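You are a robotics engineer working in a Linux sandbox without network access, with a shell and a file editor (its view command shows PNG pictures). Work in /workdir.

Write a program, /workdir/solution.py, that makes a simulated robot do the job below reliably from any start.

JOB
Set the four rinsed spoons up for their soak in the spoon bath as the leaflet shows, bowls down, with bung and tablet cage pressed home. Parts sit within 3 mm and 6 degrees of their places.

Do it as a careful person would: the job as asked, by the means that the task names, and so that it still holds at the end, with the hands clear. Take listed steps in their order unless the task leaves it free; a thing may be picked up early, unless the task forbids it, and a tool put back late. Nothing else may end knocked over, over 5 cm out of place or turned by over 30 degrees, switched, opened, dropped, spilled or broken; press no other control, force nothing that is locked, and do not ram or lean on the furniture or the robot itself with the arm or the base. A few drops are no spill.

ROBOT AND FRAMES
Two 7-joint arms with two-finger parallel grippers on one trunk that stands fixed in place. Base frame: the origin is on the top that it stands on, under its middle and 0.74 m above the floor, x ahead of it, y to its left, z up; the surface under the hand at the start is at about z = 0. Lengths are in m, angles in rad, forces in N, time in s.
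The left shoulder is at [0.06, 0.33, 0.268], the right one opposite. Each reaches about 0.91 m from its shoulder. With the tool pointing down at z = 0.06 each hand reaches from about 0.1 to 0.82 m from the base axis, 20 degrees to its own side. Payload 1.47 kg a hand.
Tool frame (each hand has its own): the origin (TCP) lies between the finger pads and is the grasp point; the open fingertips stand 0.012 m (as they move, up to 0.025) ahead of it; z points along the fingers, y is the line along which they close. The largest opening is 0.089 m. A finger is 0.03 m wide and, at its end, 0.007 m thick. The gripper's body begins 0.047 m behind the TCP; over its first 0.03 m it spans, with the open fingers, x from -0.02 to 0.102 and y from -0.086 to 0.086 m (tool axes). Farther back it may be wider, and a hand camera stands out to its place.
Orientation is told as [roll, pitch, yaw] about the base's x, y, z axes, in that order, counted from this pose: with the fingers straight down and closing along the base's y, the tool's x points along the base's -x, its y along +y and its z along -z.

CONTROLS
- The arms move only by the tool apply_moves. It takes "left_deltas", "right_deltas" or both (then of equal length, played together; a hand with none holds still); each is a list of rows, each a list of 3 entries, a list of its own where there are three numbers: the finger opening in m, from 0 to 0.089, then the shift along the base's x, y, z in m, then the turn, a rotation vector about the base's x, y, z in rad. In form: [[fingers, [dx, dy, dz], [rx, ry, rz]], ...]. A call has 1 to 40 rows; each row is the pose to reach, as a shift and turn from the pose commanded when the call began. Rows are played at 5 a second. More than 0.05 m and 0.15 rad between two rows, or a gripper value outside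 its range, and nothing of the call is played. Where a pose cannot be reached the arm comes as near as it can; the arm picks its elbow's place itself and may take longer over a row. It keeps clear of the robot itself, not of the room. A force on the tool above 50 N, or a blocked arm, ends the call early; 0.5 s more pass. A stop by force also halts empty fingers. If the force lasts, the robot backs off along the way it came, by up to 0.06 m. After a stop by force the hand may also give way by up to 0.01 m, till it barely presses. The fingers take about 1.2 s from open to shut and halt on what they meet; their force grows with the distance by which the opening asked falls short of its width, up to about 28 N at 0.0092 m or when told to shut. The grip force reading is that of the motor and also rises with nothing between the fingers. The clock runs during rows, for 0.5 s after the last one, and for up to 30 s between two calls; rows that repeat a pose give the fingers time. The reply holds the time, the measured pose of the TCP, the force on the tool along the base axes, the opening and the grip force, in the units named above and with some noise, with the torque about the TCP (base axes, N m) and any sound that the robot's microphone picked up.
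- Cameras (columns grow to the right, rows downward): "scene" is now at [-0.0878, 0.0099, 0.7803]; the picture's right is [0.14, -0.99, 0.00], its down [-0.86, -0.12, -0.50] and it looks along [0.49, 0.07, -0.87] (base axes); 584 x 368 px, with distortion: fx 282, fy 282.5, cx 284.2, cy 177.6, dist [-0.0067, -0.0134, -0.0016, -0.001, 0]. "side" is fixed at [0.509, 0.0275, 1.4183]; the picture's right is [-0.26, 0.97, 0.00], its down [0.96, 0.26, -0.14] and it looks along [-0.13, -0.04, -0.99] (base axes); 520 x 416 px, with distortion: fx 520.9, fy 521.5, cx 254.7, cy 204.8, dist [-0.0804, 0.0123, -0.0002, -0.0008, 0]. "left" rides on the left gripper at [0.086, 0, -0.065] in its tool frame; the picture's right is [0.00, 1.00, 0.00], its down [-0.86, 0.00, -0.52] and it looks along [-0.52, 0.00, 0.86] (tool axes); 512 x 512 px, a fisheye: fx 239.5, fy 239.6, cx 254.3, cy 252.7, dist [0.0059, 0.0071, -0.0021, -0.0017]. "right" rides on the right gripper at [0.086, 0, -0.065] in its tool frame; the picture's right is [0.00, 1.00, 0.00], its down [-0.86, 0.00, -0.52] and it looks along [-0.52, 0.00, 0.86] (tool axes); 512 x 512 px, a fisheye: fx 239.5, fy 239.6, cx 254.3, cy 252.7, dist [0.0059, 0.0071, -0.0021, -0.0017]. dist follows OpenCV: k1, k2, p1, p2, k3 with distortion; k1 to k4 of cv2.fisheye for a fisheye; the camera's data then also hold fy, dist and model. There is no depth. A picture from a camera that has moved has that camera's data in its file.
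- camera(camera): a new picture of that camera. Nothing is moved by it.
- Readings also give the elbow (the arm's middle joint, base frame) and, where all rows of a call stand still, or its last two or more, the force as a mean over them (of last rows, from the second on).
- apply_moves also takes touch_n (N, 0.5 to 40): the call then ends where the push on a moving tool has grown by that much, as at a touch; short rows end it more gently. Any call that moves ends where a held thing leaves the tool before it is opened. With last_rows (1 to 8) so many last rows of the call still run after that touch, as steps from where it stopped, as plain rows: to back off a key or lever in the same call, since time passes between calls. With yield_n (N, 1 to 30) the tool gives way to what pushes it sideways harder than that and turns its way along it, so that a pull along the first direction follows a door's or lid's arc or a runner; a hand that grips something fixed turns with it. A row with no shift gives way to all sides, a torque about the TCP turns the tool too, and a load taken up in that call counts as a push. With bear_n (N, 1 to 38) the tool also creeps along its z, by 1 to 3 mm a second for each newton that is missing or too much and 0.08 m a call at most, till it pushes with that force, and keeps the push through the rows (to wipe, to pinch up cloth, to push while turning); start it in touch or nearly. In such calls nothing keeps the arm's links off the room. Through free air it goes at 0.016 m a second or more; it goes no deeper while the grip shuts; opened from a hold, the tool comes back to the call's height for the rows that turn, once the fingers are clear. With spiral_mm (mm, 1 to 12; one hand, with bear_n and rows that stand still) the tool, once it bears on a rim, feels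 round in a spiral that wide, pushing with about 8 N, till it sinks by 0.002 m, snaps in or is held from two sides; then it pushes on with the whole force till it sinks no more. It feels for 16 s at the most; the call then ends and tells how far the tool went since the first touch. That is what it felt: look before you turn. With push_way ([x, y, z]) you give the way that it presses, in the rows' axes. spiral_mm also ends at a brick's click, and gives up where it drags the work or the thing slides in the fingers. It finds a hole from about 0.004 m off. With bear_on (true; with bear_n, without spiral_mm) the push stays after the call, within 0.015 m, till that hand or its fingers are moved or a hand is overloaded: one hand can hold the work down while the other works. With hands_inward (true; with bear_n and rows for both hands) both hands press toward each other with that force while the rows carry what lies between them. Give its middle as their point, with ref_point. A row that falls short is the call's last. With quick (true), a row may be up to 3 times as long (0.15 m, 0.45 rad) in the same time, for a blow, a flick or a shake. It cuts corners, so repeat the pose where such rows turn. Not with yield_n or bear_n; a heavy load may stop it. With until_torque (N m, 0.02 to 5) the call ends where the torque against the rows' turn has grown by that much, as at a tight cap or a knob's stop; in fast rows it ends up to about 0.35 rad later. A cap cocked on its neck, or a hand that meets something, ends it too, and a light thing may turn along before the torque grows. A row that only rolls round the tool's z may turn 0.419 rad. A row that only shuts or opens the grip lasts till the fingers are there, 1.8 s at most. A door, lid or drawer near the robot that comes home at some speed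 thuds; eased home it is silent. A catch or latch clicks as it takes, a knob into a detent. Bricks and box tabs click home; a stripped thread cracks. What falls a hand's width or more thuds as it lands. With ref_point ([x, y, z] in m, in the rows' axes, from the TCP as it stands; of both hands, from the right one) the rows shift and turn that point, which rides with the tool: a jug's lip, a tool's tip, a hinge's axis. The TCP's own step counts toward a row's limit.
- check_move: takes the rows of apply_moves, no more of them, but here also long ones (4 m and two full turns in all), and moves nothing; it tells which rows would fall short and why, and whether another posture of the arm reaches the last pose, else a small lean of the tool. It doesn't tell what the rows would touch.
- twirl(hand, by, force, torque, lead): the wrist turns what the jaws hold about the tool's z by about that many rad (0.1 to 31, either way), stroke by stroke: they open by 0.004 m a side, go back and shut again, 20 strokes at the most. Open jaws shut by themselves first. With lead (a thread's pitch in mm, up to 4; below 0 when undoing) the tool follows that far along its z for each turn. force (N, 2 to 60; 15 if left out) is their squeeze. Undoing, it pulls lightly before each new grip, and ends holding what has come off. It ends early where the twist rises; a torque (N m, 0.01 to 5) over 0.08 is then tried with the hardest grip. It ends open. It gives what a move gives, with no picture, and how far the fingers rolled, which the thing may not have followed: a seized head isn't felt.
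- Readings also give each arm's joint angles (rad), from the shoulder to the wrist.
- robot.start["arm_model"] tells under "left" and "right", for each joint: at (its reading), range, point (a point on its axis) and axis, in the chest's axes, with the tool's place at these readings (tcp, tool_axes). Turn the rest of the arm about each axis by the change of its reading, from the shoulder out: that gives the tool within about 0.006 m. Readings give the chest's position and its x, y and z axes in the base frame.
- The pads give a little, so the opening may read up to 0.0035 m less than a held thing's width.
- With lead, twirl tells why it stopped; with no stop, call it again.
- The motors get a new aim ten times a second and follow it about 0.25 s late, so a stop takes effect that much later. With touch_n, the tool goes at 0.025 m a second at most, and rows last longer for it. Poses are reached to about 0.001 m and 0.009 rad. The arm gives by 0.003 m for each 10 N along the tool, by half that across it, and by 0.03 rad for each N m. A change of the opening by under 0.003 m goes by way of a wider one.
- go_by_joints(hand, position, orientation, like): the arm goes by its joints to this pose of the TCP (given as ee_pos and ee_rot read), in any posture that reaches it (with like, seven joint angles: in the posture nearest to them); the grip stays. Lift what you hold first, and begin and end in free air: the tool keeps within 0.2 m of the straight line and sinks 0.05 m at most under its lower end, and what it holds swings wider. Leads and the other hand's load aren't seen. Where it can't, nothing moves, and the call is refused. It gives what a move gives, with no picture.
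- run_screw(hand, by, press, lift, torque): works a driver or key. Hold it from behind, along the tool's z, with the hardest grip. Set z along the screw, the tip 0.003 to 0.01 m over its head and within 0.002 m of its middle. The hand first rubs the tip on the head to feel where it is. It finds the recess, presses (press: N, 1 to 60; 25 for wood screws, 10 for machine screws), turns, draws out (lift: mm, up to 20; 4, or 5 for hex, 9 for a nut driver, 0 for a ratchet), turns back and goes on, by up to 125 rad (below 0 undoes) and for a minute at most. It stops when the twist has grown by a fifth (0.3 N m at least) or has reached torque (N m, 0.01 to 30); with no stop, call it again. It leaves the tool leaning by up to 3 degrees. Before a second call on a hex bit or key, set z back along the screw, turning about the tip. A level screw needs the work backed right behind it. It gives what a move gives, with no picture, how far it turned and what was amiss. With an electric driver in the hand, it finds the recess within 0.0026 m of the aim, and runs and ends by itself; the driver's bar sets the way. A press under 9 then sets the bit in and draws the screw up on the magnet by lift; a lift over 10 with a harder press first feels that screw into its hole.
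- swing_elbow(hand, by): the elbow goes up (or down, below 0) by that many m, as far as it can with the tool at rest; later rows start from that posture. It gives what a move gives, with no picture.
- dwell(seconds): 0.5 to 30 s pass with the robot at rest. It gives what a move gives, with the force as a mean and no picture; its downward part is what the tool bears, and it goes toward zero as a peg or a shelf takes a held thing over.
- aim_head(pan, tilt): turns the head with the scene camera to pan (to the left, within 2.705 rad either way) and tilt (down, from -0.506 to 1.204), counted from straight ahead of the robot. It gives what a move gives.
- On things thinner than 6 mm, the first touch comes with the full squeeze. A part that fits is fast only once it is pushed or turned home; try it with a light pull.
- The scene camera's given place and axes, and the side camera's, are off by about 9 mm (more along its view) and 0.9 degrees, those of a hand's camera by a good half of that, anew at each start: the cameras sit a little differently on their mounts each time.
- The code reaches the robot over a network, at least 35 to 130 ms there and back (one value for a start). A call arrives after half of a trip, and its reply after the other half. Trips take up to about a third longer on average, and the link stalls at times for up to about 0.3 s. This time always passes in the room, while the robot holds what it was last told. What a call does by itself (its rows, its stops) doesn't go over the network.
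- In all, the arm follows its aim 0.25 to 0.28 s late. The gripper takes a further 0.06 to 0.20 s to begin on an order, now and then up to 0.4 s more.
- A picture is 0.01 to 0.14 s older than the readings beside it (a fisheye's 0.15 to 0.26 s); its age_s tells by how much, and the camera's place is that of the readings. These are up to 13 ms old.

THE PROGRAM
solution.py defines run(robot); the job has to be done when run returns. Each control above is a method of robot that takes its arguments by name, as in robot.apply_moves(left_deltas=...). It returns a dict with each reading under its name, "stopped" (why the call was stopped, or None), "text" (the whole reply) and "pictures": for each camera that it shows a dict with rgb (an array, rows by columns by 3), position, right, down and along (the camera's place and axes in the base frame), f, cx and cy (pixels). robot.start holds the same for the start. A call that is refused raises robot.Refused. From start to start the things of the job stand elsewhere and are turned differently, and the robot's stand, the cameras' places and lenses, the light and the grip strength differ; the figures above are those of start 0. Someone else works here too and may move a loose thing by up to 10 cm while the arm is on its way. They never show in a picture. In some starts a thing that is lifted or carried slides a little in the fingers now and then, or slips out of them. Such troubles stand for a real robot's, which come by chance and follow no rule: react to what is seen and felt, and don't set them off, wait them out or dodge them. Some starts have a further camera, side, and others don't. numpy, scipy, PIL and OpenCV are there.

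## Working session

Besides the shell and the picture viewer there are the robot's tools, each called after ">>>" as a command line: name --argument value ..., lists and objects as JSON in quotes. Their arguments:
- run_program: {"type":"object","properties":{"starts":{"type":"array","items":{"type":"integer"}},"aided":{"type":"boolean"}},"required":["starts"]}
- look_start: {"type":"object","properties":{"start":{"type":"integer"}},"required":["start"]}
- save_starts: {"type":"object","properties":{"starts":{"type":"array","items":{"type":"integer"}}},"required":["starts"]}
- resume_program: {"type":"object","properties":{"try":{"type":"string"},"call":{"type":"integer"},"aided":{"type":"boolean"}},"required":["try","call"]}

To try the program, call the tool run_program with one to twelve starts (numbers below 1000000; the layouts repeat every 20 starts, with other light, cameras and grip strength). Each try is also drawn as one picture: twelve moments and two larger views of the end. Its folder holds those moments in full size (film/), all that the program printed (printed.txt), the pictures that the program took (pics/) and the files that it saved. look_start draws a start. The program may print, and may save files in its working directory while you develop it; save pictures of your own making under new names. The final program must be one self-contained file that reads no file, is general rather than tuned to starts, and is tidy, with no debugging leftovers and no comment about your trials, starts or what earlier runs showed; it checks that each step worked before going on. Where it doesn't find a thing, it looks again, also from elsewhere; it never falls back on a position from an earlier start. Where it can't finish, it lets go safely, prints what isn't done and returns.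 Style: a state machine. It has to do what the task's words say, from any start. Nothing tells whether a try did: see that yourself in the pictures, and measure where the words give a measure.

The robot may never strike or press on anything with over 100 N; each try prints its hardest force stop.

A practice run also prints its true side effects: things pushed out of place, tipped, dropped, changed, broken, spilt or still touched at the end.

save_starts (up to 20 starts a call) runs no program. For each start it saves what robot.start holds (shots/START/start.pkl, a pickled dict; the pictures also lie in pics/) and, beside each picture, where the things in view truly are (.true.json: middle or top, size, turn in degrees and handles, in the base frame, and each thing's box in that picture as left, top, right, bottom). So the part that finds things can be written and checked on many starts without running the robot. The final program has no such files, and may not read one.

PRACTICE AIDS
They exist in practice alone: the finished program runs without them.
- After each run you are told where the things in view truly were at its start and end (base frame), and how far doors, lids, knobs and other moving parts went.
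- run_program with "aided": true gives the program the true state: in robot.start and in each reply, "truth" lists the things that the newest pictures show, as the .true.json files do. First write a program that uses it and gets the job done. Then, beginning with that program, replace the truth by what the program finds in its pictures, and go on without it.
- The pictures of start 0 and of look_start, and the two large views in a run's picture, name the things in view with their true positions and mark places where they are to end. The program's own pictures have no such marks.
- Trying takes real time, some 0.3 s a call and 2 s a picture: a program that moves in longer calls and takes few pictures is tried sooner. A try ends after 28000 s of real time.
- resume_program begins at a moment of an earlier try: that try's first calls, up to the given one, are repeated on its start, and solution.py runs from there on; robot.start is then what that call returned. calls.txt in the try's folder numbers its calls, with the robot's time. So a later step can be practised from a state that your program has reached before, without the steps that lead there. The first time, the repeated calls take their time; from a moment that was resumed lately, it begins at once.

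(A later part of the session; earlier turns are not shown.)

```bash
cd /workdir; cat src/g_job.py
```

```text
# ---------------------------------------------------------------- the job

TABLE = np.array([0.02, -0.56]), np.array([0.74, 0.56])
# Eye, twist and pitch of the left hand's camera; the right hand mirrors them.
STATIONS = [([0.38, 0.40, 0.37], -1.6, 0.45), ([0.28, 0.24, 0.35], 0.0, 0.4), ([0.44, 0.22, 0.36], 1.6, 0.45), ([0.30, 0.02, 0.34], -0.9, 0.3)]
# Twist, distance, height and pitch of the views round the bath.
BATH_VIEWS = [(-2.14, 0.07, 0.20, 0.0), (-0.74, 0.0, 0.24, 0.45), (0.76, 0.07, 0.19, 0.0), (2.06, 0.02, 0.22, 0.3)]
MIDDLE = np.array([0.36, 0.0, 0.0])
SEARCH_PLACES = [np.array([x, y, 0]) for x in (0.25, 0.5) for y in (-0.38, -0.13, 0.13, 0.38)]
STANDING = [4 * MM, 4 * MM, 0.7 * MM, 0.003, 0.003, 0.03]
RELEASE_GAP, HOVER, MOST_TRIES = 9 * MM, 0.085, 24
DETOUR = 7  # what it costs to set a part down on the way and grip it anew
# Offsets in mm along a part, tried in turn when it catches on the way down.
SEARCH = (0, 0, 1.2, -1.2, 2.4, -2.4)


class GiveUp(Exception):
    pass


class Job:
    """The state machine: each state is a method that returns the next one."""

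    def __init__(self, robot):
        self.arms = [Arm(robot, side) for side in ("left", "right")]
        self.parts = list_parts()
        self.bath = self.clutter = self.part = self.grasp = self.held = self.seat = None
        self.surveys = 0

    @property
    def arm(self):
        return self.grasp.arm

    # ---- what is known about the table

    def obstacles(self):
        """Points on everything but the part in work and what it is to cover."""
        things = [self.clutter, self.bath(BATH.points), self.bath(GUIDES)]
        things += [part.pose(np.r_[part.shape.points, part.shape.skin]) for part in self.parts
                   if part.pose and part is not self.part and not (part.seated and part.seat == self.part.seat)]
        return np.concatenate(things)

    def screens(self):
        return [(part.shape, part.pose) for part in self.parts if part.seated and part is not self.part]

    def is_free(self, part, pose):
        """Whether no other part is known to lie there."""
        middle = pose(part.shape.skin.mean(0))
        return all(np.linalg.norm(other.pose(other.shape.skin.mean(0)) - middle) > 9 * MM
                   for other in self.parts if other.pose and other is not part)

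    def spot(self, part, chart, views):
        """Looks for the part standing outside the bath; returns whether it was found."""
        attitudes = [Pose(height * MM * Z) for height in part.rests]
        found = sightings(part, chart, views, attitudes, [4 * MM, 4 * MM, 2 * MM, 0.003, 0.003, 0.03],
                          lambda pose: not self.in_bath(pose) and self.is_free(part, pose))
        if not found or found[0][0] < 0.55:
            return False
        pose = found[0][1]
        part.pose = Pose([*pose.pos[:2], min(part.rests, key=lambda h: abs(h * MM - pose.pos[2])) * MM], turn(bearing(pose.axes[:, 0]) * Z))
        return True

    def unexplained(self, points):
        """Those of the stereo points that belong neither to the bath nor to a part or its rack."""
        ours = np.abs((~self.bath)(points)[:, :2]).max(1) < 0.13
        for part in self.parts:
            if part.pose:
                ours |= cKDTree(part.pose(part.shape.skin)[:, :2]).query(points[:, :2])[0] < (12 if part.round else 27) * MM
        return points[~ours | (points[:, 2] > 0.068)]

    def track_bath(self, views, screens):
        """Brings the pose of the bath and of what is in it up to date; returns whether it was seen."""
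        spread = [5 * MM, 5 * MM, 0.7 * MM, 0.001, 0.001, 0.03]
        pose, score = fit(MARKED_BATH, self.bath, views, spread, (7, 4, 2.5, 1.5), screens)
        if score < 0.45:
            pose, _ = find_bath(views[-1:], self.bath.pos - 0.14, self.bath.pos + 0.14)
            pose, score = fit(MARKED_BATH, nearest_turn(pose or self.bath, self.bath), views[-1:], spread, (4, 2.5, 1.5))
        if score < 0.4:
            return False
        for part in self.parts:
            if part.seated:
                part.pose = pose * ~self.bath * part.pose
        self.bath = pose
        return True

    # ---- moving about

    def use(self, arm):
        """Takes the other arm out of the way."""
        for other in self.arms:
            if other is not arm:
                other.park()
        return arm

    def travel(self, arm, goal):
        """Takes the tool to the goal, over whatever is in the way; returns whether it got there."""
        obstacles = self.obstacles()
        load = self.held(some(self.part.shape.points, 80)) if self.held else None
        tree, start, routes = cKDTree(obstacles), arm.aim, []
        open_place = np.array([max(0.34, min(start.pos[0], goal.pos[0])), (start.pos[1] + goal.pos[1]) / 2])
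        for extra, detour in itertools.product(np.arange(0, 0.25, 0.04), (False, True)):
            height = min(max(min(start.pos[2], 0.22), goal.pos[2]) + extra, 0.36)
            stops = [backed(start, height), backed(goal, height)]
            if detour:
                stops[1:1] = [Pose([*open_place, height], stop.axes) for stop in stops]
            poses = [pose for a, b in zip(stops, stops[1:]) for pose in arm.path(a, b, 0.025)]
            gaps = [clearance(pose, arm.width, obstacles) for pose in [stops[0], *poses]]
            if load is not None:
                gaps = np.minimum(gaps, [tree.query(pose(load), distance_upper_bound=0.04)[0].min() for pose in [stops[0], *poses]])
            routes.append((crowding(min(gaps) - 6 * MM) + 3 * extra + 0.3 * detour, stops))
            if min(cost for cost, _ in routes) <= 3 * extra + 0.3 * detour:
                break
        for stop in [*cheapest(routes, 1)[0][1], goal]:
            if not arm.at(stop) and not arm.move(stop, 0.025 if self.held else 0.04):
                break
        if not arm.at(goal, 8 * MM, 0.06) and not arm.reply["stopped"] and (self.holding() or not self.held):
            arm.rise()
            return any(arm.swing(backed(goal, height)) for height in (HIGH, 0.2)) and arm.move(goal)
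        return arm.at(goal, 8 * MM, 0.06)

    def look_round(self, place, side_on=False):
        """Three views from over the place, a few centimetres apart, by the arm that gets there best."""
        obstacles, options = around(self.obstacles(), place, 0.4), []
        for arm, twist, height, inward in itertools.product(self.arms, (0, -1.3, 1.3), (0.25, 0.33), (0, 0.07, 0.14)):
            eye = (place + inward * unit(MIDDLE - place)) * [1, 1, 0] + height * Z
            eye -= 0.03 * heading(arm.facing(eye) + twist * arm.outward + np.pi)
            poses = [arm.viewpoint(eye, twist, 0.45) + shift for shift in (0.025 * (X + Y), 0.025 * (X - Y), -0.025 * (X + Y))]
            cost = crowding(min(clearance(pose, WIDE, obstacles) for pose in poses) - 15 * MM) + 4 * (height + inward)
            options.append((cost + np.linalg.norm(eye - arm.shoulder) + 0.5 * (side_on != bool(twist)), arm, poses))
        for _, arm, poses in cheapest(options, 8):
            if arm.posture(poses[0])[0] < 3 and self.use(arm).can_reach(poses[0]) and self.travel(arm, poses[0]):
                arm.grip = WIDE
                return [arm.look() for pose in poses if arm.move(pose, rest=1)]
        return []

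    def holding(self):
        return self.held is not None and abs(self.arm.width - self.grasp.width) < min(4 * MM, self.grasp.width / 2)

    def lift(self):
        """Raises the held part clear of the bath's rim."""
        aim = self.arm.aim
        rise = max(0, HOVER - (aim * self.held)(self.part.shape.points)[:, 2].min())
        self.arm.move(aim + rise * Z if self.in_bath(aim) else backed(aim, aim.pos[2] + rise), 0.015)

    def let_go(self, opening):
        """Eases off, opens the fingers that far and draws them out."""
        arm = self.arm
        self.part.pose, self.held, arm.grip = arm.tool * self.held, None, opening
        arm.play([arm.aim + 0.3 * MM * max(0, arm.force[2]) * Z] * 4)
        arm.move(arm.aim + (0.14 - arm.aim.pos[2]) * Z if self.in_bath(arm.aim) else backed(arm.aim, 0.14), 0.015)

    def free_places(self):
        """Poses of the tool at which the held part comes to rest on the open table, the best first."""
        arm, obstacles, options = self.arm, self.obstacles(), []
        pitch = resting_pitch(self.part, self.held)
        points, tree = self.held(self.part.shape.points), cKDTree(obstacles[:, :2])
        grid = np.array(list(itertools.product(np.arange(0.24, 0.63, 0.03), np.arange(-0.42, 0.43, 0.03), [0])))
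        for yaw in np.arange(12) * np.pi / 6:
            tool = Pose(axes=tool_axes(yaw, pitch))
            tool += -min(tool(points)[:, 2].min(), lowest(tool, self.grasp.opening) - 2 * MM) * Z
            room = tree.query((grid[:, None] + tool(some(points, 30)))[..., :2], distance_upper_bound=0.08)[0].min(1)
            options += [(2 * crowding(gap / 4) + 2 * np.linalg.norm(place - MIDDLE) + 0.2 * abs(arm.twist(tool + place)), tool + place)
                        for place, gap in zip(grid, room) if gap > 0.015]
        options = [(cost + crowding(clearance(tool, self.grasp.opening, around(obstacles, tool.pos))) + arm.posture(tool)[0], tool)
                   for cost, tool in cheapest(options, 60)]
        return [tool for _, tool in cheapest(options, 6)]

    def in_bath(self, pose):
        return np.abs((~self.bath)(pose.pos)[:2]).max() < 0.11

    def over_seat(self, height):
        """The tool's pose with the held part over its seat and the part's foot at that height."""
        seat = self.bath * self.seat
        return seat * ~self.held + (height - seat.pos[2]) * Z

    def best_seats(self, arm, hold, width, obstacles):
        """The part's seats with what each costs in this hold, the cheapest first."""
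        options = []
        for seat in self.part.seats(self.bath):
            tool = seat * hold
            cost = crowding(clearance(tool, width + RELEASE_GAP, obstacles) + 2 * MM) + 0.05 * abs(arm.twist(tool) - arm.twist(arm.tool))
            options.append((cost + 50 * (lowest(tool, width) < 6 * MM), seat))
        options = [(cost + arm.posture(seat * hold)[0], seat) for cost, seat in cheapest(options, 4, 2 * DETOUR)]
        return cheapest(options, 4, 2 * DETOUR)

    def plan(self):
        """The cheapest grasp in which an arm can both take the part and seat it."""
        part, obstacles = self.part, self.obstacles()
        near_part, near_bath = around(obstacles, part.pose.pos), around(obstacles, self.bath.pos)
        queue = []
        for grasp in upright_grasps(part, self.arms):
            tool = part.pose * grasp.hold
            if lowest(tool, grasp.opening) > -1.5 * MM and tool.axes[2, 2] < -0.55:
                cost = grasp.cost + crowding(clearance(tool, grasp.opening, near_part))
                for arm in self.arms:
                    repeats = sum(arm is other and np.linalg.norm(tool.offset(old) * [30, 30, 30, 1, 1, 1]) < 0.3 for other, old in part.failed)
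                    extra = 2 * repeats + 3 * max(0, -arm.outward * tool.pos[1])
                    queue.append((cost + extra, len(queue), 0, replace(grasp, arm=arm)))
        heapq.heapify(queue)
        while queue and queue[0][0] < 25:
            cost, number, stage, grasp = heapq.heappop(queue)
            arm, tool = grasp.arm, part.pose * grasp.hold
            if stage == 0:
                heapq.heappush(queue, (cost + max(arm.posture(pose)[0] for pose in (tool, tool.nudged([0, 0, -0.1, 0, 0, 0]))), number, 1, grasp))
            elif stage == 1:
                seats = self.best_seats(arm, grasp.hold, grasp.width, near_bath)
                grasp.seats = [seat for _, seat in seats]
                heapq.heappush(queue, (cost + (0.5 * seats[0][0] if seats else DETOUR), number, 2, grasp))
            elif self.use(arm).can_reach(tool):
                if not grasp.seats or any(arm.can_reach(seat * grasp.hold) for seat in grasp.seats):
                    return grasp
                heapq.heappush(queue, (cost + DETOUR, number, 2, replace(grasp, seats=[])))
        raise GiveUp(f"no way to take hold of the {part.name}")

    # ---- the states

    def survey(self):
        """Both hands look over the table: camera mounts, bath, clutter and parts."""
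        self.surveys += 1
        if self.surveys > 3:
            raise GiveUp("the bath was not found")
        overview, points = [], []
        for arm in self.arms:
            self.use(arm)
            arm.mount, arm.bias, triples = np.zeros(6), np.zeros(3), []
            for eye, twist, pitch in STATIONS:
                station = arm.viewpoint(np.array(eye) * [1, arm.outward, 1], twist + 0.3 * (self.surveys - 1), pitch)
                if arm.swing(station):
                    triples.append([arm.look()])
                    for shift in (0.04 * X, -0.04 * arm.outward * Y):
                        arm.move(station + shift)
                        triples[-1].append(arm.look())
            views = [triple[0] for triple in triples]
            guess, _ = max((find_bath([view], (0.1, -0.25), (0.55, 0.25), rough=True) for view in views),
                           key=lambda found: found[1], default=(None, 0))
            if guess is None:
                return self.survey
            for twist, distance, height, pitch in BATH_VIEWS:
                eye = guess.pos * [1, 1, 0] - distance * heading(arm.facing(guess.pos) + twist * arm.outward) + height * Z
                if arm.swing(arm.viewpoint(eye, twist, pitch)):
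                    views.append(arm.look())
            arm.park()
            bath, score = calibrate(views, guess)
            if score < 0.5:
                return self.survey
            arm.bias = bath.pos[2] * Z
            arm.take(arm.reply)
            self.bath = bath + -arm.bias
            triples = [[view.mapped(Pose(-arm.bias)) for view in triple] for triple in triples]
            overview += [first for first, _, _ in triples]
            points += [relief([middle, first, last]) for first, middle, last in triples]
        chart = Chart(overview, *TABLE)
        for part in sorted(self.parts, key=lambda part: -part.typical):
            self.spot(part, chart, overview)
        self.clutter = np.concatenate([posts(self.unexplained(np.concatenate(points))), robot_posts(self.arms)])
        return self.choose

    def choose(self):
        """Takes up the first part that is not yet in its place."""
        self.part = next((part for part in self.parts if not part.seated), None)
        if self.part is None:
            return self.finish
        self.part.tries += 1
        if self.part.tries > MOST_TRIES:
            raise GiveUp(f"the {self.part.name} would not go into its place")
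        return self.reach if self.part.pose else self.find

    def find(self):
        """Looks for the part again: round where it was last, then all over the table."""
        part = self.part
        last, part.pose = (part.pose or self.bath).pos, None
        places = [last, last, *sorted(SEARCH_PLACES, key=lambda place: np.linalg.norm(place - last))]
        for number, place in enumerate(places):
            views = self.look_round(place, side_on=number == 1)
            if views and self.spot(part, Chart(views, place - 0.2, place + 0.2), views):
                return self.choose
        raise GiveUp(f"the {part.name} was not found")

    def reach(self):
        """Brings the open fingers over the part and checks where it lies."""
        part = self.part
        self.grasp = self.plan()
        arm, tool = self.arm, part.pose * self.grasp.hold
        arm.grip = self.grasp.opening
        part.failed.append((arm, tool))
        if not self.travel(arm, tool.nudged([0, 0, -0.11, 0, 0, 0])):
            return self.choose
        views = []
        for back in (0.11, 0.05):
            goal = (part.pose * self.grasp.hold).nudged([0, 0, -back, 0, 0, 0])
            if views and not arm.move(goal, 0.005, touch_n=5):
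                return self.withdraw
            views.append(arm.look())
            pose, score = refine(part, part.pose, views, STANDING, self.screens(), (7, 4, 2.5, 1.5))
            if score < 0.22:
                part.failed.pop()
                arm.move(tool.nudged([0, 0, -0.11, 0, 0, 0]))
                return self.find
            if part.round:
                self.grasp.hold = Pose(axes=pose.axes.T @ part.pose.axes) * self.grasp.hold
            part.pose = pose
        return self.grip

    def grip(self):
        """Lowers the fingers round the part and shuts them."""
        arm, tool = self.arm, self.part.pose * self.grasp.hold
        arm.move(tool.nudged([0, 0, -0.045, 0, 0, 0]))
        arm.move(tool, 0.004, touch_n=4)
        if not arm.at(tool):
            return self.withdraw
        if arm.reply["stopped"]:
            arm.move(arm.aim + 1.2 * MM * Z)
        arm.fingers(0.0)
        arm.play([arm.aim])
        self.held = ~self.grasp.hold + (~arm.tool)(tool.pos) * [1, 0, 1]
        if not self.holding():
            self.held = None
            arm.fingers(self.grasp.opening)
            return self.withdraw
        self.part.failed.pop()
        return self.carry

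    def withdraw(self):
        """Draws the empty fingers back from a grasp that did not come off."""
        self.arm.move(backed(self.arm.aim, 0.14), 0.015)
        return self.find

    def carry(self):
        """Lifts the part and brings it over its seat."""
        arm, hold = self.arm, ~self.held
        self.part.tries += 1
        self.lift()
        for _, seat in self.best_seats(arm, hold, self.grasp.width, around(self.obstacles(), self.bath.pos)):
            self.seat = ~self.bath * seat
            if self.holding() and arm.can_reach(seat * hold) and self.travel(arm, self.over_seat(HOVER)):
                return self.align if self.part.tries < MOST_TRIES else self.put_back
        return self.put_back if self.holding() else self.dropped

    def align(self):
        """Measures the bath, and the part in the fingers, from two heights."""
        arm, part, views = self.arm, self.part, []
        for height in (HOVER, part.hover + 8 * MM):
            if not arm.at(self.over_seat(height)):
                arm.move(self.over_seat(height), 0.015, rest=1)
            views.append(arm.look())
            if not self.holding():
                return self.dropped
            if not self.track_bath(views[-1:], self.screens() + [(part.shape, arm.tool * self.held)]):
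                return self.put_back
            if not arm.at(self.over_seat(height), 0.02, 0.3):
                return self.carry
        self.held = held_pose(part, self.held, views)
        return self.insert

    def insert(self):
        """Lowers the part into its seat, and presses it home if it is one that snaps in."""
        arm, part = self.arm, self.part
        aside = heading(tool_yaw(arm.aim.axes)) * SEARCH[part.misses % len(SEARCH)] * MM
        goal, heard = self.bath * self.seat * ~self.held + aside, ""
        arm.move(self.over_seat(part.hover) + aside, rest=1)
        for _ in range(5):
            before = arm.tool.pos[2]
            arm.move(goal + 3 * MM * Z, 0.003, touch_n=4)
            heard += str(arm.reply.get("heard"))
            rubs = before - arm.tool.pos[2] > 1.5 * MM and part.hover - 9 * MM > (arm.tool * self.held).pos[2]
            if not (arm.reply["stopped"] and rubs and self.holding()):
                break
        if arm.at(goal, 9 * MM) and "snap" not in heard:
            arm.move(goal + -7 * MM * Z, 0.0012, touch_n=14 if part.snaps else 3)
            heard += str(arm.reply.get("heard"))
        if not self.holding():
            return self.dropped
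        if "snap" in heard if part.snaps else arm.tool.pos[2] - goal.pos[2] < (2.5 if part.round else 4) * MM:
            return self.release
        part.misses += 1
        return self.carry if part.misses % len(SEARCH) else self.put_back

    def release(self):
        """Lets go of the seated part."""
        self.let_go(self.grasp.width + RELEASE_GAP)
        return self.verify

    def verify(self):
        """Checks by sight that the part sits where it should."""
        part = self.part
        self.arm.grip = 0.06
        self.arm.move(self.arm.aim + 0.02 * Z)
        views = [self.arm.look()]
        self.track_bath(views, self.screens() + [(part.shape, part.pose)])
        pose, score = refine(part, self.bath * self.seat, views, STANDING, self.screens(), (7, 4, 2.5, 1.5))
        distance, angle = part.misplacement(pose, self.bath)
        part.pose, part.seated = pose, part.snaps or (score > 0.2 and distance < 2.5 * MM and angle < 0.08)
        return self.choose if part.seated or score > 0.2 else self.find

    def put_back(self):
        """Sets the held part down on the open table, as upright as the hold allows."""
        arm = self.arm
        self.lift()
        for tool in self.free_places():
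            if self.holding() and arm.can_reach(tool) and self.travel(arm, tool + HOVER * Z):
                arm.move(tool + 0.02 * Z, 0.008, touch_n=4) and arm.move(tool + -2 * MM * Z, 0.0015, touch_n=3)
                self.let_go(self.grasp.opening)
                return self.find
        if self.holding():
            raise GiveUp(f"no room to set the {self.part.name} down")
        return self.dropped

    def dropped(self):
        """The part has left the fingers: notes where, and looks for it."""
        self.part.pose, self.held = self.arm.tool * self.held, None
        return self.find

    def finish(self):
        for arm in self.arms:
            arm.park()
        print("Done: all parts are in the bath.")

    def run(self):
        state = self.survey
        try:
            while state:
                state = state()
        except GiveUp as trouble:
            print(f"Stopped: {trouble}. Not in place:", ", ".join(part.name for part in self.parts if not part.seated))


def run(robot):
    Job(robot).run()
```

```bash
cd /workdir; cat src/b_vision.py src/c_search.py src/dbg.py
```

```text
# ---------------------------------------------------------------- pictures

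CAMERA_PLACE = np.array([0.086, 0.0, -0.065])
BODY_ROW = 410
FINGER_PROFILE = [(0, 7, 13), (35, 11, 15), (42, 17, 15), (58, 33, 15), (72, 42, 15)]
OPPONENT = np.array([[1 / 3, 1 / 3, 1 / 3], [1, -1, 0], [-0.5, -0.5, 1]], np.float32)


def tip_reach(opening):
    """How far the fingertips stand ahead of the TCP."""
    return np.sqrt(0.055 ** 2 - (opening / 2 - 0.0089) ** 2) - 0.0298


class View:
    """A hand camera's picture; it shares its arm's correction of the camera's mount."""

    def __init__(self, picture, tool, opening, mount):
        self.lens = {key: picture[key] for key in ("f", "fy", "cx", "cy", "dist")}
        u, _, vt = np.linalg.svd(np.array([picture[key] for key in ("right", "down", "along")]).T)
        self.nominal = Pose(picture["position"], u @ vt)
        self.tool, self.opening, self.mount = tool, opening, mount
        self.rgb = np.asarray(picture["rgb"], np.uint8)
        self.usable = self.clear_of_gripper()
        colours = self.rgb[self.usable][::7] + 4.0
        tint = colours / colours.mean(1, keepdims=True)
        neutral = np.abs(tint - np.median(tint, 0)).max(1) < 0.06
        self.grey = np.median(tint[neutral], 0) * np.median(colours[neutral])

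    @property
    def camera(self):
        return self.nominal.nudged(self.mount)

    def pixels(self, points, camera=None):
        x, y, z = np.moveaxis((~(camera or self.camera))(points), -1, 0)
        radius = np.hypot(x, y) + 1e-12
        angle = np.arctan2(radius, z)
        scale = angle * np.polyval([*self.lens["dist"][::-1], 1], np.minimum(angle, 1.4) ** 2) / radius
        return np.stack([self.lens["f"] * scale * x + self.lens["cx"], self.lens["fy"] * scale * y + self.lens["cy"]], -1)

    def clear_of_gripper(self):
        mask = cv2.circle(np.zeros(self.rgb.shape[:2], np.uint8), (256, 256), 270, 1, -1)
        for side, pair in itertools.product((1, -1), zip(FINGER_PROFILE, FINGER_PROFILE[1:])):
            corners = [[x * MM, side * (self.opening / 2 + y * MM), tip_reach(self.opening) - up * MM]
                       for up, out, half in pair for y in (0, out) for x in (-half, half)]
            cv2.fillConvexPoly(mask, cv2.convexHull(self.pixels(self.tool(corners)).round().astype(np.int32)), 0)
        mask[BODY_ROW:] = 0
        return cv2.erode(mask, np.ones((5, 5)), borderValue=0) > 0

    def sees(self, pixels):
        cols, rows = np.moveaxis(np.clip(pixels.round().astype(int), 0, np.array(self.usable.shape[::-1]) - 1), -1, 0)
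        return self.usable[rows, cols]

    def shows(self, points):
        """Which points are in the picture and not behind the gripper."""
        pixels = self.pixels(points)
        between_fingers = np.abs((~self.tool)(points)[:, 1]) < self.opening / 2 + MM
        return self.sees(pixels) | (between_fingers & (pixels[:, 1] > 3) & (pixels[:, 1] < BODY_ROW))

    def mapped(self, change):
        """The same view with its camera and tool carried over into another frame."""
        view = copy.copy(self)
        view.nominal, view.tool = change * self.nominal, change * self.tool
        return view

    def colours(self, pixels):
        """Brightness, red-green and blue-yellow at a grid of pixels, relative to the picture's grey."""
        image = ((self.rgb + np.float32(4)) / self.grey.astype(np.float32)) @ OPPONENT.T
        return cv2.remap(image, pixels.astype(np.float32), None, cv2.INTER_LINEAR)

    def edges(self, points, tangents, reach):
        """For each edge sample: the nearby edge pixel, the normal there and a weight from 0 to 1."""
        pixels = self.pixels(points)
        along = self.pixels(points + 0.1 * MM * tangents) - pixels
        length = np.linalg.norm(along, axis=1) * np.linalg.norm(points - self.camera.pos, axis=1) / (0.1 * MM * self.lens["f"])
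        along = unit(along)
        normals = along @ [[0, 1], [-1, 0]]
        steps = np.arange(-reach - 2.5, reach + 2.6, 0.5)
        grid = pixels[:, None, None] + np.array([-1.2, 0, 1.2])[:, None, None] * along[:, None, None] \
            + steps[:, None] * normals[:, None, None]
        strips = self.colours(grid.reshape(len(points), -1, 2)).reshape(*grid.shape[:3], 3)
        profile = strips.mean(1)
        across = np.linalg.norm(cv2.filter2D(profile, -1, np.array([[-1, -2, -3, -2, 0, 2, 3, 2, 1]]) / 18), axis=2)
        sideways = np.linalg.norm(strips[:, 2] - strips[:, 0], axis=2) / 2.4
        contrast = across / (profile[..., 0] + 0.25)
        clear = contrast ** 2 / (contrast ** 2 + 0.02 ** 2) / (1 + (sideways / (0.5 * across + 1e-6)) ** 2)
        before, middle, after = across[:, 4:-6], across[:, 5:-5], across[:, 6:-4]
        peak = (middle >= before) & (middle > after)
        shift = steps[5:-5] + 0.25 * (before - after) / np.minimum(before - 2 * middle + after, -1e-9)
        weight = clear[:, 5:-5] * peak
        best = np.argmax(weight * middle ** 0.3 * np.exp(-(steps[5:-5] / reach) ** 2), 1)
        shift, weight = (a[np.arange(len(best)), best] for a in (shift * peak, weight))
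        return pixels + shift[:, None] * normals, normals, weight * (length > 0.3)


def fit(shape, pose, views, spread, reaches=(3, 2, 1.5, 1.5), screens=(), mount=None):
    """Moves the pose, within its spread (six standard deviations), onto the edges in the views.

    Screens are (shape, pose) pairs that may hide it. A given mount is corrected too, in place.
    Returns the pose and the share of its outline that the pictures confirm.
    """
    prior, shown = pose, []
    for view in views:
        eye = view.camera.pos
        index = shape.outline((~pose)(eye))
        index = index[view.shows(pose(shape.points[index]))]
        for other, place in screens:
            index = index[~other.hides((~place)(eye), (~place * pose)(shape.points[index]))]
        if len(index) > 2:
            shown.append((view, shape.points[index], shape.tangents[index]))
    if not shown:
        return pose, 0.0
    stiffness = np.r_[1 / np.asarray(spread) ** 2, [] if mount is None else [1 / 0.01 ** 2] * 6]
    for reach in reaches:
        errors, slopes, weights = [], [], []
        for view, points, tangents in shown:
            found, normals, weight = view.edges(pose(points), tangents @ pose.axes.T, reach)
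            pixels = view.pixels(pose(points))
            slope = np.stack([np.sum((view.pixels(pose(points) + 1e-6 * a) - pixels) * normals, 1) for a in np.eye(3)], 1) / 1e-6
            blocks = [(points, slope @ pose.axes)]
            if mount is not None:
                blocks.append(((~view.camera * pose)(points), -slope @ view.camera.axes))
            slopes.append(np.hstack([m for arm, push in blocks for m in (push, np.cross(arm, push))]))
            errors.append(np.sum((found - pixels) * normals, 1))
            weights.append(weight)
        errors, slopes, weights = map(np.concatenate, (errors, slopes, weights))
        drift = np.r_[prior.offset(pose), [] if mount is None else mount]
        step = np.zeros(len(drift))
        for _ in range(6):
            trust = weights / (1 + ((errors - slopes @ step) / (reach / 3)) ** 2)
            step = np.linalg.solve(slopes.T @ (slopes * trust[:, None]) + np.diag(stiffness),
                                   slopes.T @ (trust * errors) - stiffness * drift)
        pose = pose.nudged(step[:6])
        if mount is not None:
            mount += step[6:]
    confirmed = weights * np.exp(-(errors - slopes @ step) ** 2)
    lengthwise = np.concatenate([np.abs(tangents[:, 0]) > 0.95 for _, _, tangents in shown])
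    shares = [confirmed[group].sum() / (group.sum() + 3) for group in (lengthwise, ~lengthwise) if group.sum() > 5]
    return pose, np.prod(shares) ** (1 / len(shares)) if shares else 0.0


# ---------------------------------------------------------------- finding things

CELL = 2.5 * MM


def some(items, count):
    """At most that many of the items, evenly spread."""
    return items[np.linspace(0, len(items) - 1, min(count, len(items))).astype(int)]


def tone(colours):
    """Log brightness and two hues from a view's colours."""
    light = np.maximum(colours[..., :1], 0.02)
    return np.concatenate([np.log(light + 0.03), colours[..., 1:] / (light + 0.15)], -1)


def likeness(tones, colour):
    """1 where the tones lie between the colour's two limits, falling to 0 outside."""
    low, high = np.array(colour, np.float32)
    outside = np.maximum(low - tones, 0) + np.maximum(tones - high, 0)
    return np.exp(-np.sum((outside / np.array([0.3, 0.1, 0.1], np.float32)) ** 2, -1))


class Overhead:
    """A view redrawn as if its camera looked straight down."""
    HALF, FOCUS = 260, 190

    def __init__(self, view):
        self.eye = view.camera.pos
        u, v = np.mgrid[-self.HALF:self.HALF, -self.HALF:self.HALF][::-1] / self.FOCUS
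        pixels = view.pixels(self.eye + np.dstack([u, v, -np.ones_like(u)]))
        self.tones = tone(view.colours(pixels))
        self.valid = cv2.erode(view.sees(pixels).astype(np.float32), np.ones((3, 3)))
        self.trust = self.valid / (1 + (u ** 2 + v ** 2) ** 3).astype(np.float32)

    def features(self, blur):
        """Edge direction (as a doubled angle), tones and ones, all weighted by trust."""
        gx, gy = (cv2.Sobel(self.tones, -1, *order, scale=1 / 8) for order in ((1, 0), (0, 1)))
        xx, xy, yy = (np.sum(a * b, 2) for a, b in ((gx, gx), (gx, gy), (gy, gy)))
        edges = cv2.GaussianBlur(np.dstack([xx - yy, 2 * xy]) / (xx + yy + 0.025 ** 2)[..., None], (0, 0), blur)
        return np.dstack([edges, self.tones, np.ones_like(xx)]) * self.trust[..., None]

    def onto(self, image, corner, size, height):
        """The image laid on a level grid at that height."""
        scale = self.FOCUS / (self.eye[2] - height)
        warp = np.c_[np.eye(2) * CELL * scale, self.HALF + (corner - self.eye[:2]) * scale]
        return cv2.warpAffine(image, warp, size, flags=cv2.INTER_LINEAR | cv2.WARP_INVERSE_MAP)


class Chart:
    """What several views agree on, level by level, over a rectangle of the table."""
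    LEVEL, BORDER = 4 * MM, 66

    def __init__(self, views, low, high, blur=0.7):
        self.low = np.array(low[:2], float)
        self.size = ((np.array(high[:2]) - self.low) / CELL).astype(int) + 1
        self.layers = [(sheet, sheet.features(blur)) for sheet in map(Overhead, views)]
        self.levels = {}

    def level(self, index):
        if index not in self.levels:
            total = sum(sheet.onto(image, self.low - self.BORDER * CELL, (self.size + 2 * self.BORDER).tolist(), index * self.LEVEL)
                        for sheet, image in self.layers)
            count = total[..., 5:]
            self.levels[index] = (total[..., :2] / (count + 0.15 * len(self.layers) ** 0.5)).transpose(2, 0, 1).copy(), \
                total[..., 2:5] / (count + 1e-3)
        return self.levels[index]

    def search(self, shape, colour, attitudes, yaws, count):
        """The best places, apart from each other, for the shape in any of the attitudes and yaws."""
        best, choice = np.zeros(self.size[::-1], np.float32), np.zeros(self.size[::-1], int)
        poses, alike = [], {}
        for attitude in attitudes:
            eye = (~attitude)([1e-3, 2e-3, 10])
            index = shape.outline(eye)
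            index = index[np.hypot(*(shape.tangents[index] @ attitude.axes.T)[:, :2].T) > 0.7]
            lengthwise = np.abs(shape.tangents[index, 0]) > 0.95
            index = np.r_[some(index[lengthwise], 28), some(index[~lengthwise], 16)]
            skin = shape.skin[~shape.hides(eye, shape.skin)][:12 if colour else 0]
            for yaw in yaws:
                pose = Pose(axes=turn(yaw * Z)) * attitude
                doubled = 2 * bearing(pose.axes @ shape.tangents[index].T)
                score = np.zeros_like(best)
                for (level, window), angle in zip(self.windows(pose(shape.points[index])), doubled):
                    for layer, weight in zip(self.level(level)[0], (np.cos(angle), np.sin(angle))):
                        cv2.scaleAdd(layer[window], -weight / len(index), score, score)
                if colour:
                    match = np.zeros_like(best)
                    for level, window in self.windows(pose(skin)):
                        if level not in alike:
                            alike[level] = likeness(self.level(level)[1], colour)
                        match += alike[level][window]
                    score *= 0.2 + 0.8 * match / len(skin)
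                choice[score > best] = len(poses)
                np.maximum(best, score, out=best)
                poses.append(pose)
        rows, cols = np.nonzero((best == cv2.dilate(best, np.ones((7, 7)))) & (best > 0))
        return [(poses[choice[rows[i], cols[i]]] + [*(self.low + CELL * np.array([cols[i], rows[i]])), 0], best[rows[i], cols[i]])
                for i in np.argsort(-best[rows, cols])[:count]]

    def windows(self, points):
        for col, row, level in (points / [CELL, CELL, self.LEVEL] + [self.BORDER, self.BORDER, 0]).round().astype(int):
            yield level, np.s_[row:row + self.size[1], col:col + self.size[0]]


def find_bath(views, low, high, rough=False):
    """The bath's pose, up to a quarter turn, and its score; rough allows for an uncorrected mount."""
    places = Chart(views, low, high, blur=2).search(BATH, None, [Pose()], np.radians(np.arange(0, 90, 2)), 2)
    spread = [0.01, 0.01, 0.01, 0.01, 0.01, 0.05] if rough else [0.01, 0.01, 0.001, 0.001, 0.001, 0.05]
    fits = [fit(BATH, pose.nudged([0, 0, 0, 0, 0, yaw]), views, spread, (8, 5, 3, 2)) for pose, _ in places for yaw in (0, np.pi / 2)]
    return max(fits, key=lambda found: found[1], default=(None, 0.0))


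def nearest_turn(pose, like):
    """The quarter turn of the pose that is nearest to the other."""
    return pose.nudged([0, 0, 0, 0, 0, np.round(pose.offset(like)[5] / (np.pi / 2)) * np.pi / 2])


def calibrate(views, guess):
    """Corrects the mount that the views share from the empty bath; returns the bath's pose and score."""
    mount, corners = views[0].mount, np.array([[-105, -105, 52], [105, -105, 52], [105, 105, 52], [-105, 105, 52]]) * MM
    sightings = [(view, *find_bath([view], guess.pos - 0.06, guess.pos + 0.06, rough=True)) for view in views]
    sightings = [(view.nominal, ~view.camera * nearest_turn(pose, guess)) for view, pose, score in sightings if score > 0.5]
    if len(sightings) < 3:
        return guess, 0.0

    def misfit(steps):
        places = [(camera.nudged(steps[:6]) * seen)(corners) for camera, seen in sightings]
        return np.r_[np.ravel(places - (guess + steps[6:9]).nudged([0, 0, 0, 0, 0, steps[9]])(corners)) / (2 * MM),
                     steps[:6] / 0.01, (guess.pos[2] + steps[8]) / MM]

    guess = Pose(guess.pos, turn(bearing(guess.axes[:, 0]) * Z))
    steps = least_squares(misfit, np.zeros(10), loss="soft_l1", x_scale=0.01).x
    mount[:] = steps[:6]

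    def drain_light(pose):
        spots = [(view, view.pixels(pose([[*DRAIN, 8]] * np.array(MM)))) for view in views]
        return np.median([view.colours(spot[None])[0, 0, 0] for view, spot in spots if view.sees(spot)[0]] or [9])

    pose = min(((guess + steps[6:9]).nudged([0, 0, 0, 0, 0, steps[9] + n * np.pi / 2]) for n in range(4)), key=drain_light)
    pose, marks = fit(FLOOR_MARKS, pose + -pose.pos[2] * Z, views, [0.01, 0.01, 2e-4, 2e-4, 2e-4, 0.1], (8, 6, 4, 3), mount=mount)
    pose, rim = fit(BATH, pose, views, [0.01, 0.01, 0.002, 0.002, 0.002, 0.1], (4, 3, 2, 1.5, 1.5), mount=mount)
    return pose, min(marks, rim)


def relief(views):
    """Points on whatever stands on the table, by stereo between level views a few centimetres apart."""
    first, *others = sheets = [Overhead(view) for view in views]
    images = [s.tones - cv2.GaussianBlur(s.tones, (0, 0), 4) for s in sheets]
    size, top = first.valid.shape, first.eye[2]
    nearness = np.arange(1 / (top + 0.03), 1 / 0.09, 0.09)
    heights = top - 1 / nearness
    costs = np.zeros((len(heights), *size), np.float16)
    for cost, height in zip(costs, heights):
        errors = []
        for sheet, image in zip(others, images[1:]):
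            scale = (top - height) / (sheet.eye[2] - height)
            warp = np.c_[np.eye(2) * scale, first.HALF * (1 - scale) + (first.eye - sheet.eye)[:2] * first.FOCUS / (sheet.eye[2] - height)]
            moved, valid = (cv2.warpAffine(a, warp, size, flags=cv2.INTER_LINEAR | cv2.WARP_INVERSE_MAP) for a in (image, sheet.valid))
            gap, power = (cv2.blur(cv2.transform(a, np.ones((1, 3))), (7, 7)) for a in ((moved - images[0]) ** 2, moved ** 2 + images[0] ** 2))
            errors.append(np.where(valid > 0.99, (gap + 0.0005) / (power + 0.0005), 1))
        cost[:] = np.mean(errors, 0)
    slope = np.hypot(*(cv2.Sobel(first.tones[..., 0], -1, *order, scale=1 / 8) for order in ((1, 0), (0, 1))))
    rows, cols = np.nonzero((slope > 0.03) & (first.valid > 0))
    costs = costs[:, rows, cols]
    best = costs[1:-1].argmin(0) + 1
    below, least, above = (costs[best + step, np.arange(len(best))].astype(float) for step in (-1, 0, 1))
    rival = np.where(np.abs(np.arange(len(heights))[:, None] - best) > 3, costs, 1).min(0)
    index = best + np.clip((below - above) / (2 * np.maximum(below - 2 * least + above, 1e-4)), -0.5, 0.5)
    rays = np.c_[(cols - first.HALF) / first.FOCUS, (rows - first.HALF) / first.FOCUS, -np.ones(len(rows))]
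    points = first.eye + rays / np.interp(index, np.arange(len(heights)), nearness)[:, None]
    points = points[(least < 0.2) & (rival > 2 * least + 0.1) & (points[:, 2] > 8 * MM)]
    return points[cKDTree(points).query_ball_point(points, 8 * MM, return_length=True) > 12]


import json, time as _time, traceback, pickle
LOG = []
TAG = ['']
JOB = []
def _j(v):
    if isinstance(v, Pose): return dict(pos=v.pos.tolist(), axes=v.axes.tolist())
    if isinstance(v, np.ndarray): return v.tolist()
    if isinstance(v, (np.floating, np.integer, np.bool_)): return v.item()
    if isinstance(v, (list, tuple)): return [_j(u) for u in v]
    if isinstance(v, dict): return {k: _j(u) for k, u in v.items()}
    if isinstance(v, (str, int, float, bool)) or v is None: return v
    return getattr(v, 'name', getattr(v, 'side', None))
def note(tag, **k): LOG.append(dict(tag=tag, **_j(k)))
class Spy:
    def __init__(self, robot): self.r, self.start, self.Refused, self.n, self.pic = robot, robot.start, robot.Refused, 0, 0
    def __getattr__(self, name):
        def call(**k):
            self.n += 1
            try: r = getattr(self.r, name)(**k)
            except self.Refused as e:
                note('refused', call=name, n=self.n, why=str(e)[:200]); raise
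            if name == 'camera':
                self.pic += 1; a = [a for a in JOB[0].arms if a.side == k['camera']][0]
                note(TAG[0], pic=self.pic, n=self.n, side=a.side, pos=a.tool.pos + a.bias, axes=a.tool.axes, w=a.width, truth=r.get('truth', []), mount=a.mount, bias=a.bias)
            elif name == 'check_move': note('check', n=self.n, text=r['text'])
            elif name != 'dwell':
                s = k.get('hand') or ('left' if 'left_deltas' in k else 'right')
                note('call', call=name, n=self.n, side=s, t=r['time'], pos=r[s + '_ee_pos'], rot=r[s + '_ee_rot'], w=r[s + '_grip_width'], F=r[s + '_ft_force'], T=r[s + '_torque'], aim=[a for a in JOB[0].arms if a.side == s][0].aim, last=(k.get(s + '_deltas') or [None])[-1], q=r[s + '_joint angles'], stop=r['stopped'], heard=r.get('heard'),
                     opt={a: b for a, b in k.items() if a in ('touch_n', 'bear_n', 'spiral_mm')}, text=[l for l in r['text'].split('\n') if not l.startswith(('left_', 'right_', 'chest', 'head', 'time', 'truth', 'stopped', 'heard'))])
            return r
        return call
def _state(name):
    f = getattr(Job, name)
    def g(self):
        TAG[0] = name; t = _time.process_time()
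        note('state', state=name, name=self.part and self.part.name, n=self.arms[0].robot.n, pose=self.part and self.part.pose, bath=self.bath, held=self.held, seat=self.seat)
        r = f(self); note('cpu', state=name, s=_time.process_time() - t)
        if name == 'survey' and self.clutter is not None:
            note('parts', poses={p.name: p.pose for p in self.parts}, mounts={a.side: a.mount for a in self.arms}, bias={a.side: a.bias for a in self.arms}, bath=self.bath); np.save('clutter.npy', self.clutter.astype(np.float32))
        return r
    g.__name__ = name; setattr(Job, name, g)
for _n in 'survey choose find reach grip withdraw carry align insert release verify put_back dropped finish hand_over stage inspect'.split():
    if hasattr(Job, _n): _state(_n)
def _spy(owner, name, show):
    f = getattr(owner, name) if owner else globals()[name]
    def g(*a, **k):
        r = f(*a, **k); note(name, **show(a, r)); return r
    setattr(owner, name, g) if owner else globals().__setitem__(name, g)
_spy(Job, 'plan', lambda a, r: dict(side=r.arm.side, tool=a[0].part.pose * r.hold, hold=r.hold, opening=r.opening, gap=clearance(a[0].part.pose * r.hold, r.opening, a[0].obstacles())))
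_spy(Job, 'track_bath', lambda a, r: dict(ok=r, bath=a[0].bath))
_spy(None, 'sightings', lambda a, r: dict(name=a[0].name, found=r[:3]))
_spy(None, 'held_pose', lambda a, r: dict(held=a[1], best=r))
_refine = refine
def refine(*a, **k):
    r = _refine(*a, **k)
    if TAG[0] not in ('survey', 'find'): note('refine', name=a[0].name, was=a[1], pose=r[0], score=r[1])
    return r
def run(robot):
    job = Job(Spy(robot)); JOB.append(job)
    try: job.run()
    except Exception: print(traceback.format_exc()[-900:])
    finally: json.dump(LOG, open('log.json', 'w'))
```

```bash
cd /workdir; cat U.py q.py lv.py fake.py; ls runs data; ls start0 start0/pics; cat src/x4.py
```

```text
from T import *
from lv import load,find,NAMES,ps as _ps
def view(e,L):
    m=[u for u in L if u['tag']=='parts'][0]
    c=json.load(open(e['file'][:-4]+'.json'));c['rgb']=cv2.imread(e['file'])[:,:,::-1]
    v=View(c,Pose(e['pos'],e['axes']),e['w'],np.array(m['mounts'][e['side']])).mapped(Pose(-np.array(m['bias'][e['side']])));v.e=e;return v
def triples(L):
    P=[e for e in L if 'pic' in e and e['tag']=='survey'];out=[]
    for a,b,c in zip(P,P[1:],P[2:]):
        if abs(np.linalg.norm(np.subtract(a['pos'],b['pos']))-.04)<.005 and abs(np.linalg.norm(np.subtract(a['pos'],c['pos']))-.04)<.005 and a['side']==c['side']: out.append((a,b,c))
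    return out
def pp(p): return _ps(dict(pos=p.pos,axes=p.axes))
SURVEYS=['016_start0']+['018_start%d'%k for k in (3,4,5,7,10,14,17,26)]
from lv import *
import re,io,contextlib
for a in sys.argv[1:]:
    b=io.StringIO()
    with contextlib.redirect_stdout(b): brief(load(find(a)))
    print('#',a)
    for l in b.getvalue().split('\n'):
        if not l or l.startswith('None@0: survey') and len(l)<16: continue
        m=re.fullmatch(r'.*@\d+: reach\(\w p-?0.0 x-?\d+ g\d+\) \S+ \S+ grip carry align\[([^]]*)\] insert( <snap>)? release verify (\S+)( finish)?',l)
        if m and np.abs(np.array(m[1].split(),float)).max()<2 and float(m[3])>.3: continue
        print(l[:520])
"""log viewer: lv.py dir [from_n to_n] ; brief by default"""
import sys,json,glob,numpy as np,cv2
np.set_printoptions(linewidth=200,suppress=True,precision=1)
NAMES={'bung':'drain bung','tablet':'sterilising tablet','tablet cage':'tablet cage','blue comb':'blue comb','white comb':'white comb','white spoon':'white dosing spoon','first brown spoon':'brown dosing spoon','second brown spoon':'brown dosing spoon','red spoon':'red dosing spoon','weight bar':'steel weight bar'}
def find(a):
    g=sorted(glob.glob(f'/workdir/runs/*{a}')+glob.glob(f'/workdir/data/*{a}'),key=lambda s:s.split('/')[-1]);return g[-1]
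def mm(v): return np.array(v)*1000
def yaw(p): a=np.array(p['axes']);return np.degrees(np.arctan2(a[1,0],a[0,0]))
def tilt(p): return np.degrees(np.arccos(min(1,np.array(p['axes'])[2,2])))
def ps(p): return 'None' if not p else f"{mm(p['pos'])} y{yaw(p):.1f} t{tilt(p):.1f}"
def load(d):
    L=json.load(open(d+'/log.json'));fs=[f for f in sorted(glob.glob(d+'/pics/*.png')) if 'scene' not in f and '/000_' not in f and 'side' not in f]
    name=None
    for e in L:
        if e['tag']=='state': name=e['name']
        if 'pic' in e: e['file']=fs[e['pic']-1] if e['pic']<=len(fs) else None
        e['part']=name
    return L
def brief(L):
    line='';cur=0
    for e in L:
        t=e['tag']
        if t=='state':
            if e['name']!=cur and e['state']!='choose':
                print(line);cur=e['name'];line=f"{cur}@{e['n']}:"
            if e['state']!='choose': line+=' '+e['state']
        elif t=='plan':
            a=np.array(e['tool']['axes']);line+=f"({e['side'][0]} p{np.arcsin(a[2,0]):.1f} x{e['hold']['pos'][0]*1000:.0f} g{e['gap']*1000:.0f})"
        elif t=='held_pose':
            dd=mm(e['best']['pos'])-mm(e['held']['pos']);line+=f"{dd}"
        elif t=='refine': line+=f" {e['score']:.2f}"
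        elif t=='call' and e['stop'] and 'touch_n' not in e['opt']: line+=f" !{e['n']}:{str(e['stop'])[:25]}"
        elif t=='call' and e['heard']: line+=f" <{str(e['heard'])[:14]}>"
        elif t=='refused': line+=f" refused{e['n']}"
        elif t=='track_bath' and not e['ok']: line+=' nobath'
    print(line)
def full(L,a,b):
    n=0
    for e in L:
        n=e.get('n',n);t=e['tag']
        if not a<=n<=b: continue
        if 'pic' in e:
            ts=[u for u in e['truth'] if u['name'] in(NAMES.get(e['part']),'spoon bath')]
            print(n,'pic',e['pic'],e['side'][0],*[f"| {u['name'][:9]} {mm(u['centre'])} y{u['yaw']} t{u['tilt']} f{u['foot_top_z'][0]*1000:.0f}" for u in ts])
        elif t=='state': print(n,'==',e['state'],e['name'],ps(e['pose']) if e['state'] in('reach','grip','find','choose') else '')
        elif t=='call': print(n,e['call'][:5],e['side'][0],f"t{e['t']:.0f}",mm(e['pos']),np.round(e['rot'],2).tolist(),f"w{e['w']*1000:.1f}",np.array(e['F']),*[x for x in(e['opt'],e['stop'] and str(e['stop'])[:30],e['heard']) if x],*[x[:90] for x in e['text'] if x and 'short' in x])
        elif t=='check': print(n,'check',e['text'][:70].replace('\n',' '))
        elif t=='refused': print(n,'refused',e['why'][:100])
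        elif t=='refine': print('   refine',e['name'],ps(e['pose']),f"{e['score']:.2f}")
        elif t=='track_bath': print('   bath',e['ok'],ps(e['bath']))
        elif t=='held_pose': print('   held',mm(e['held']['pos']),mm(e['best']['pos']))
        elif t=='plan': print('   plan',e['side'],mm(e['tool']['pos']),mm(e['hold']['pos']),f"gap {e['gap']*1000:.0f}")
        elif t=='sightings': print('   sight',e['name'],*[f"| {q:.2f} {ps(p)}" for q,p in e['found'][:2]])
        elif t not in('cpu','parts'): print('  ',t,{k:v for k,v in e.items() if k not in('tag','part')})
if __name__=='__main__':
    L=load(find(sys.argv[1]))
    full(L,int(sys.argv[2]),int(sys.argv[3])) if len(sys.argv)>2 else brief(L)
"""offline stand-in: kinematic robot that replays the pictures of a recorded survey"""
from T import *
import S
class Fake:
    class Refused(Exception): pass
    def __init__(s,d,start):
        s.start=pickle.load(open(f'shots/{start}/start.pkl','rb'));s.state={k:v for k,v in s.start.items() if k.startswith(('left','right'))};s.P=pics(d);s.i=0
    def r(s): return dict(s.state,stopped=None,time=0,text='')
    def go_by_joints(s,hand,position,orientation,like):
        s.state[hand+'_ee_pos']=position;s.state[hand+'_ee_rot']=orientation;return s.r()
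    def apply_moves(s,**k):
        for h in('left','right'):
            if h+'_deltas' in k:
                g,d,r=k[h+'_deltas'][-1];s.state[h+'_ee_pos']=(np.array(s.state[h+'_ee_pos'])+d).tolist();s.state[h+'_grip_width']=g
                s.state[h+'_ee_rot']=(Rotation.from_rotvec(r)*Rotation.from_euler('xyz',s.state[h+'_ee_rot'])).as_euler('xyz').tolist()
        return s.r()
    def dwell(s,seconds): return s.r()
    def check_move(s,**k): return dict(text='ok')
    def camera(s,camera):
        e=s.P[s.i];s.i+=1;c=json.load(open(e['file'][:-4]+'.json'));c['rgb']=cv2.imread(e['file'])[:,:,::-1];return dict(pictures={camera:c})
if __name__=='__main__':
    f=Fake(sys.argv[1],sys.argv[2]);j=Job(f);t=time.time();j.survey();print('survey',time.time()-t,len(j.clutter))
    for p in j.parts:
        j.part=p;t=time.time();g=j.plan();tool=p.pose*g.hold;t1=time.time()
        j.travel(g.arm,tool.nudged([0,0,-.11,0,0,0]))
        print(p.name,p.pose.pos*1000,g.arm.side,'yaw %.2f pitch %.2f'%(tool_yaw(tool.axes),np.arcsin(tool.axes[2,0])),g.hold.pos*1000,g.opening,'gap %.1f'%(1000*clearance(tool,g.opening,j.obstacles())),'%.1f %.1f'%(t1-t,time.time()-t1))
        print('    seats',[(round(c,1),round(1000*clearance(q*g.hold,g.width+RELEASE_GAP,j.obstacles()),1)) for c,q in j.best_seats(g.arm,g.hold,g.width,j.obstacles())])
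        j.grasp=g;j.held=~g.hold;t=time.time();fp=j.free_places();print('    free',(fp[0]*j.held).pos*1000,round(time.time()-t,1));j.held=None
        p.pose=p.seats(j.bath)[0];p.seated=True
data:
010_start2
011_start10
011_start14
011_start17
011_start4
011_start5
011_start6
011_start7
012_start4
016_start0
018_start10
018_start14
018_start17
018_start26
018_start3
018_start4
018_start5
018_start7
check.json
check2.json

runs:
002_start0
003_start3
004_start3
005_start5
006_start0
006_start10
006_start12
006_start13
006_start14
006_start15
006_start17
006_start2
006_start4
006_start6
006_start7
007_start0
008_start0
010_start2
011_start10
011_start14
011_start17
011_start4
011_start5
011_start6
011_start7
012_start4
013_start10
014_start10
015_start0
016_start0
017_start0
018_start10
018_start14
018_start17
018_start26
018_start3
018_start4
018_start5
018_start7
019_start0
start0:
pics

start0/pics:
000_left.json
000_left.png
000_right.json
000_right.png
000_scene.json
000_scene.png
000_side.json
000_side.png

def hold(point,closing,approach,pitch):
    axes=np.c_[np.cross(closing,approach),closing,approach]@turn(pitch*Y)
    return Pose(np.array(point)*MM-0.024*axes[:,2],axes)
def away(point,approach,axis,sign):
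    "camera toward sign*x"
    for s in (1,-1):
        h=hold(point,s*axis,approach,0)
        if h.axes[0,0]*sign>0: return h
def run(robot):
    L,R=Arm(robot,'left'),Arm(robot,'right');L.grip=.034;R.grip=.03
    L.play([L.aim]);R.play([R.aim])
    for name,g,tips,xs in (('comb',away((92,-2,17),-Y,Z,1),12,(-40,-20,0,20,40)),('comb2',away((92,2,17),Y,Z,-1),12,(-55,-40,-20,0,20)),('spoon',away((75,0,8),Z,Y,1),0,(-35,-20,0,12.5,30)),('spoon2',away((35,0,5),Z,Y,-1),0,(-45,-35,-20,0))):
        for ts in (-1,1):
            t=away((xs[1],0,tips),-Z,Y,ts);R.park();M=meetings(L,g,R,t)
            if not M: print(name,ts,'none');continue
            c,pose=M[0];ok=L.swing(pose*g);back=R.swing((pose*t).nudged([0,0,-.13,0,0,0]))
            res=[]
            for x in xs:
                tx=robot.check_move(**R.rows([pose*away((x,0,tips),-Z,Y,ts)]))['text'];res.append('ok' if 'fall short' not in tx else 'alt' if 'another posture' in tx else 'no')
            print(name,ts,round(c,1),ok,back,(pose*g).axes[:,2].round(1),(pose*t).axes[:,2].round(1),dict(zip(xs,res)))
    print(tx[:300])
```

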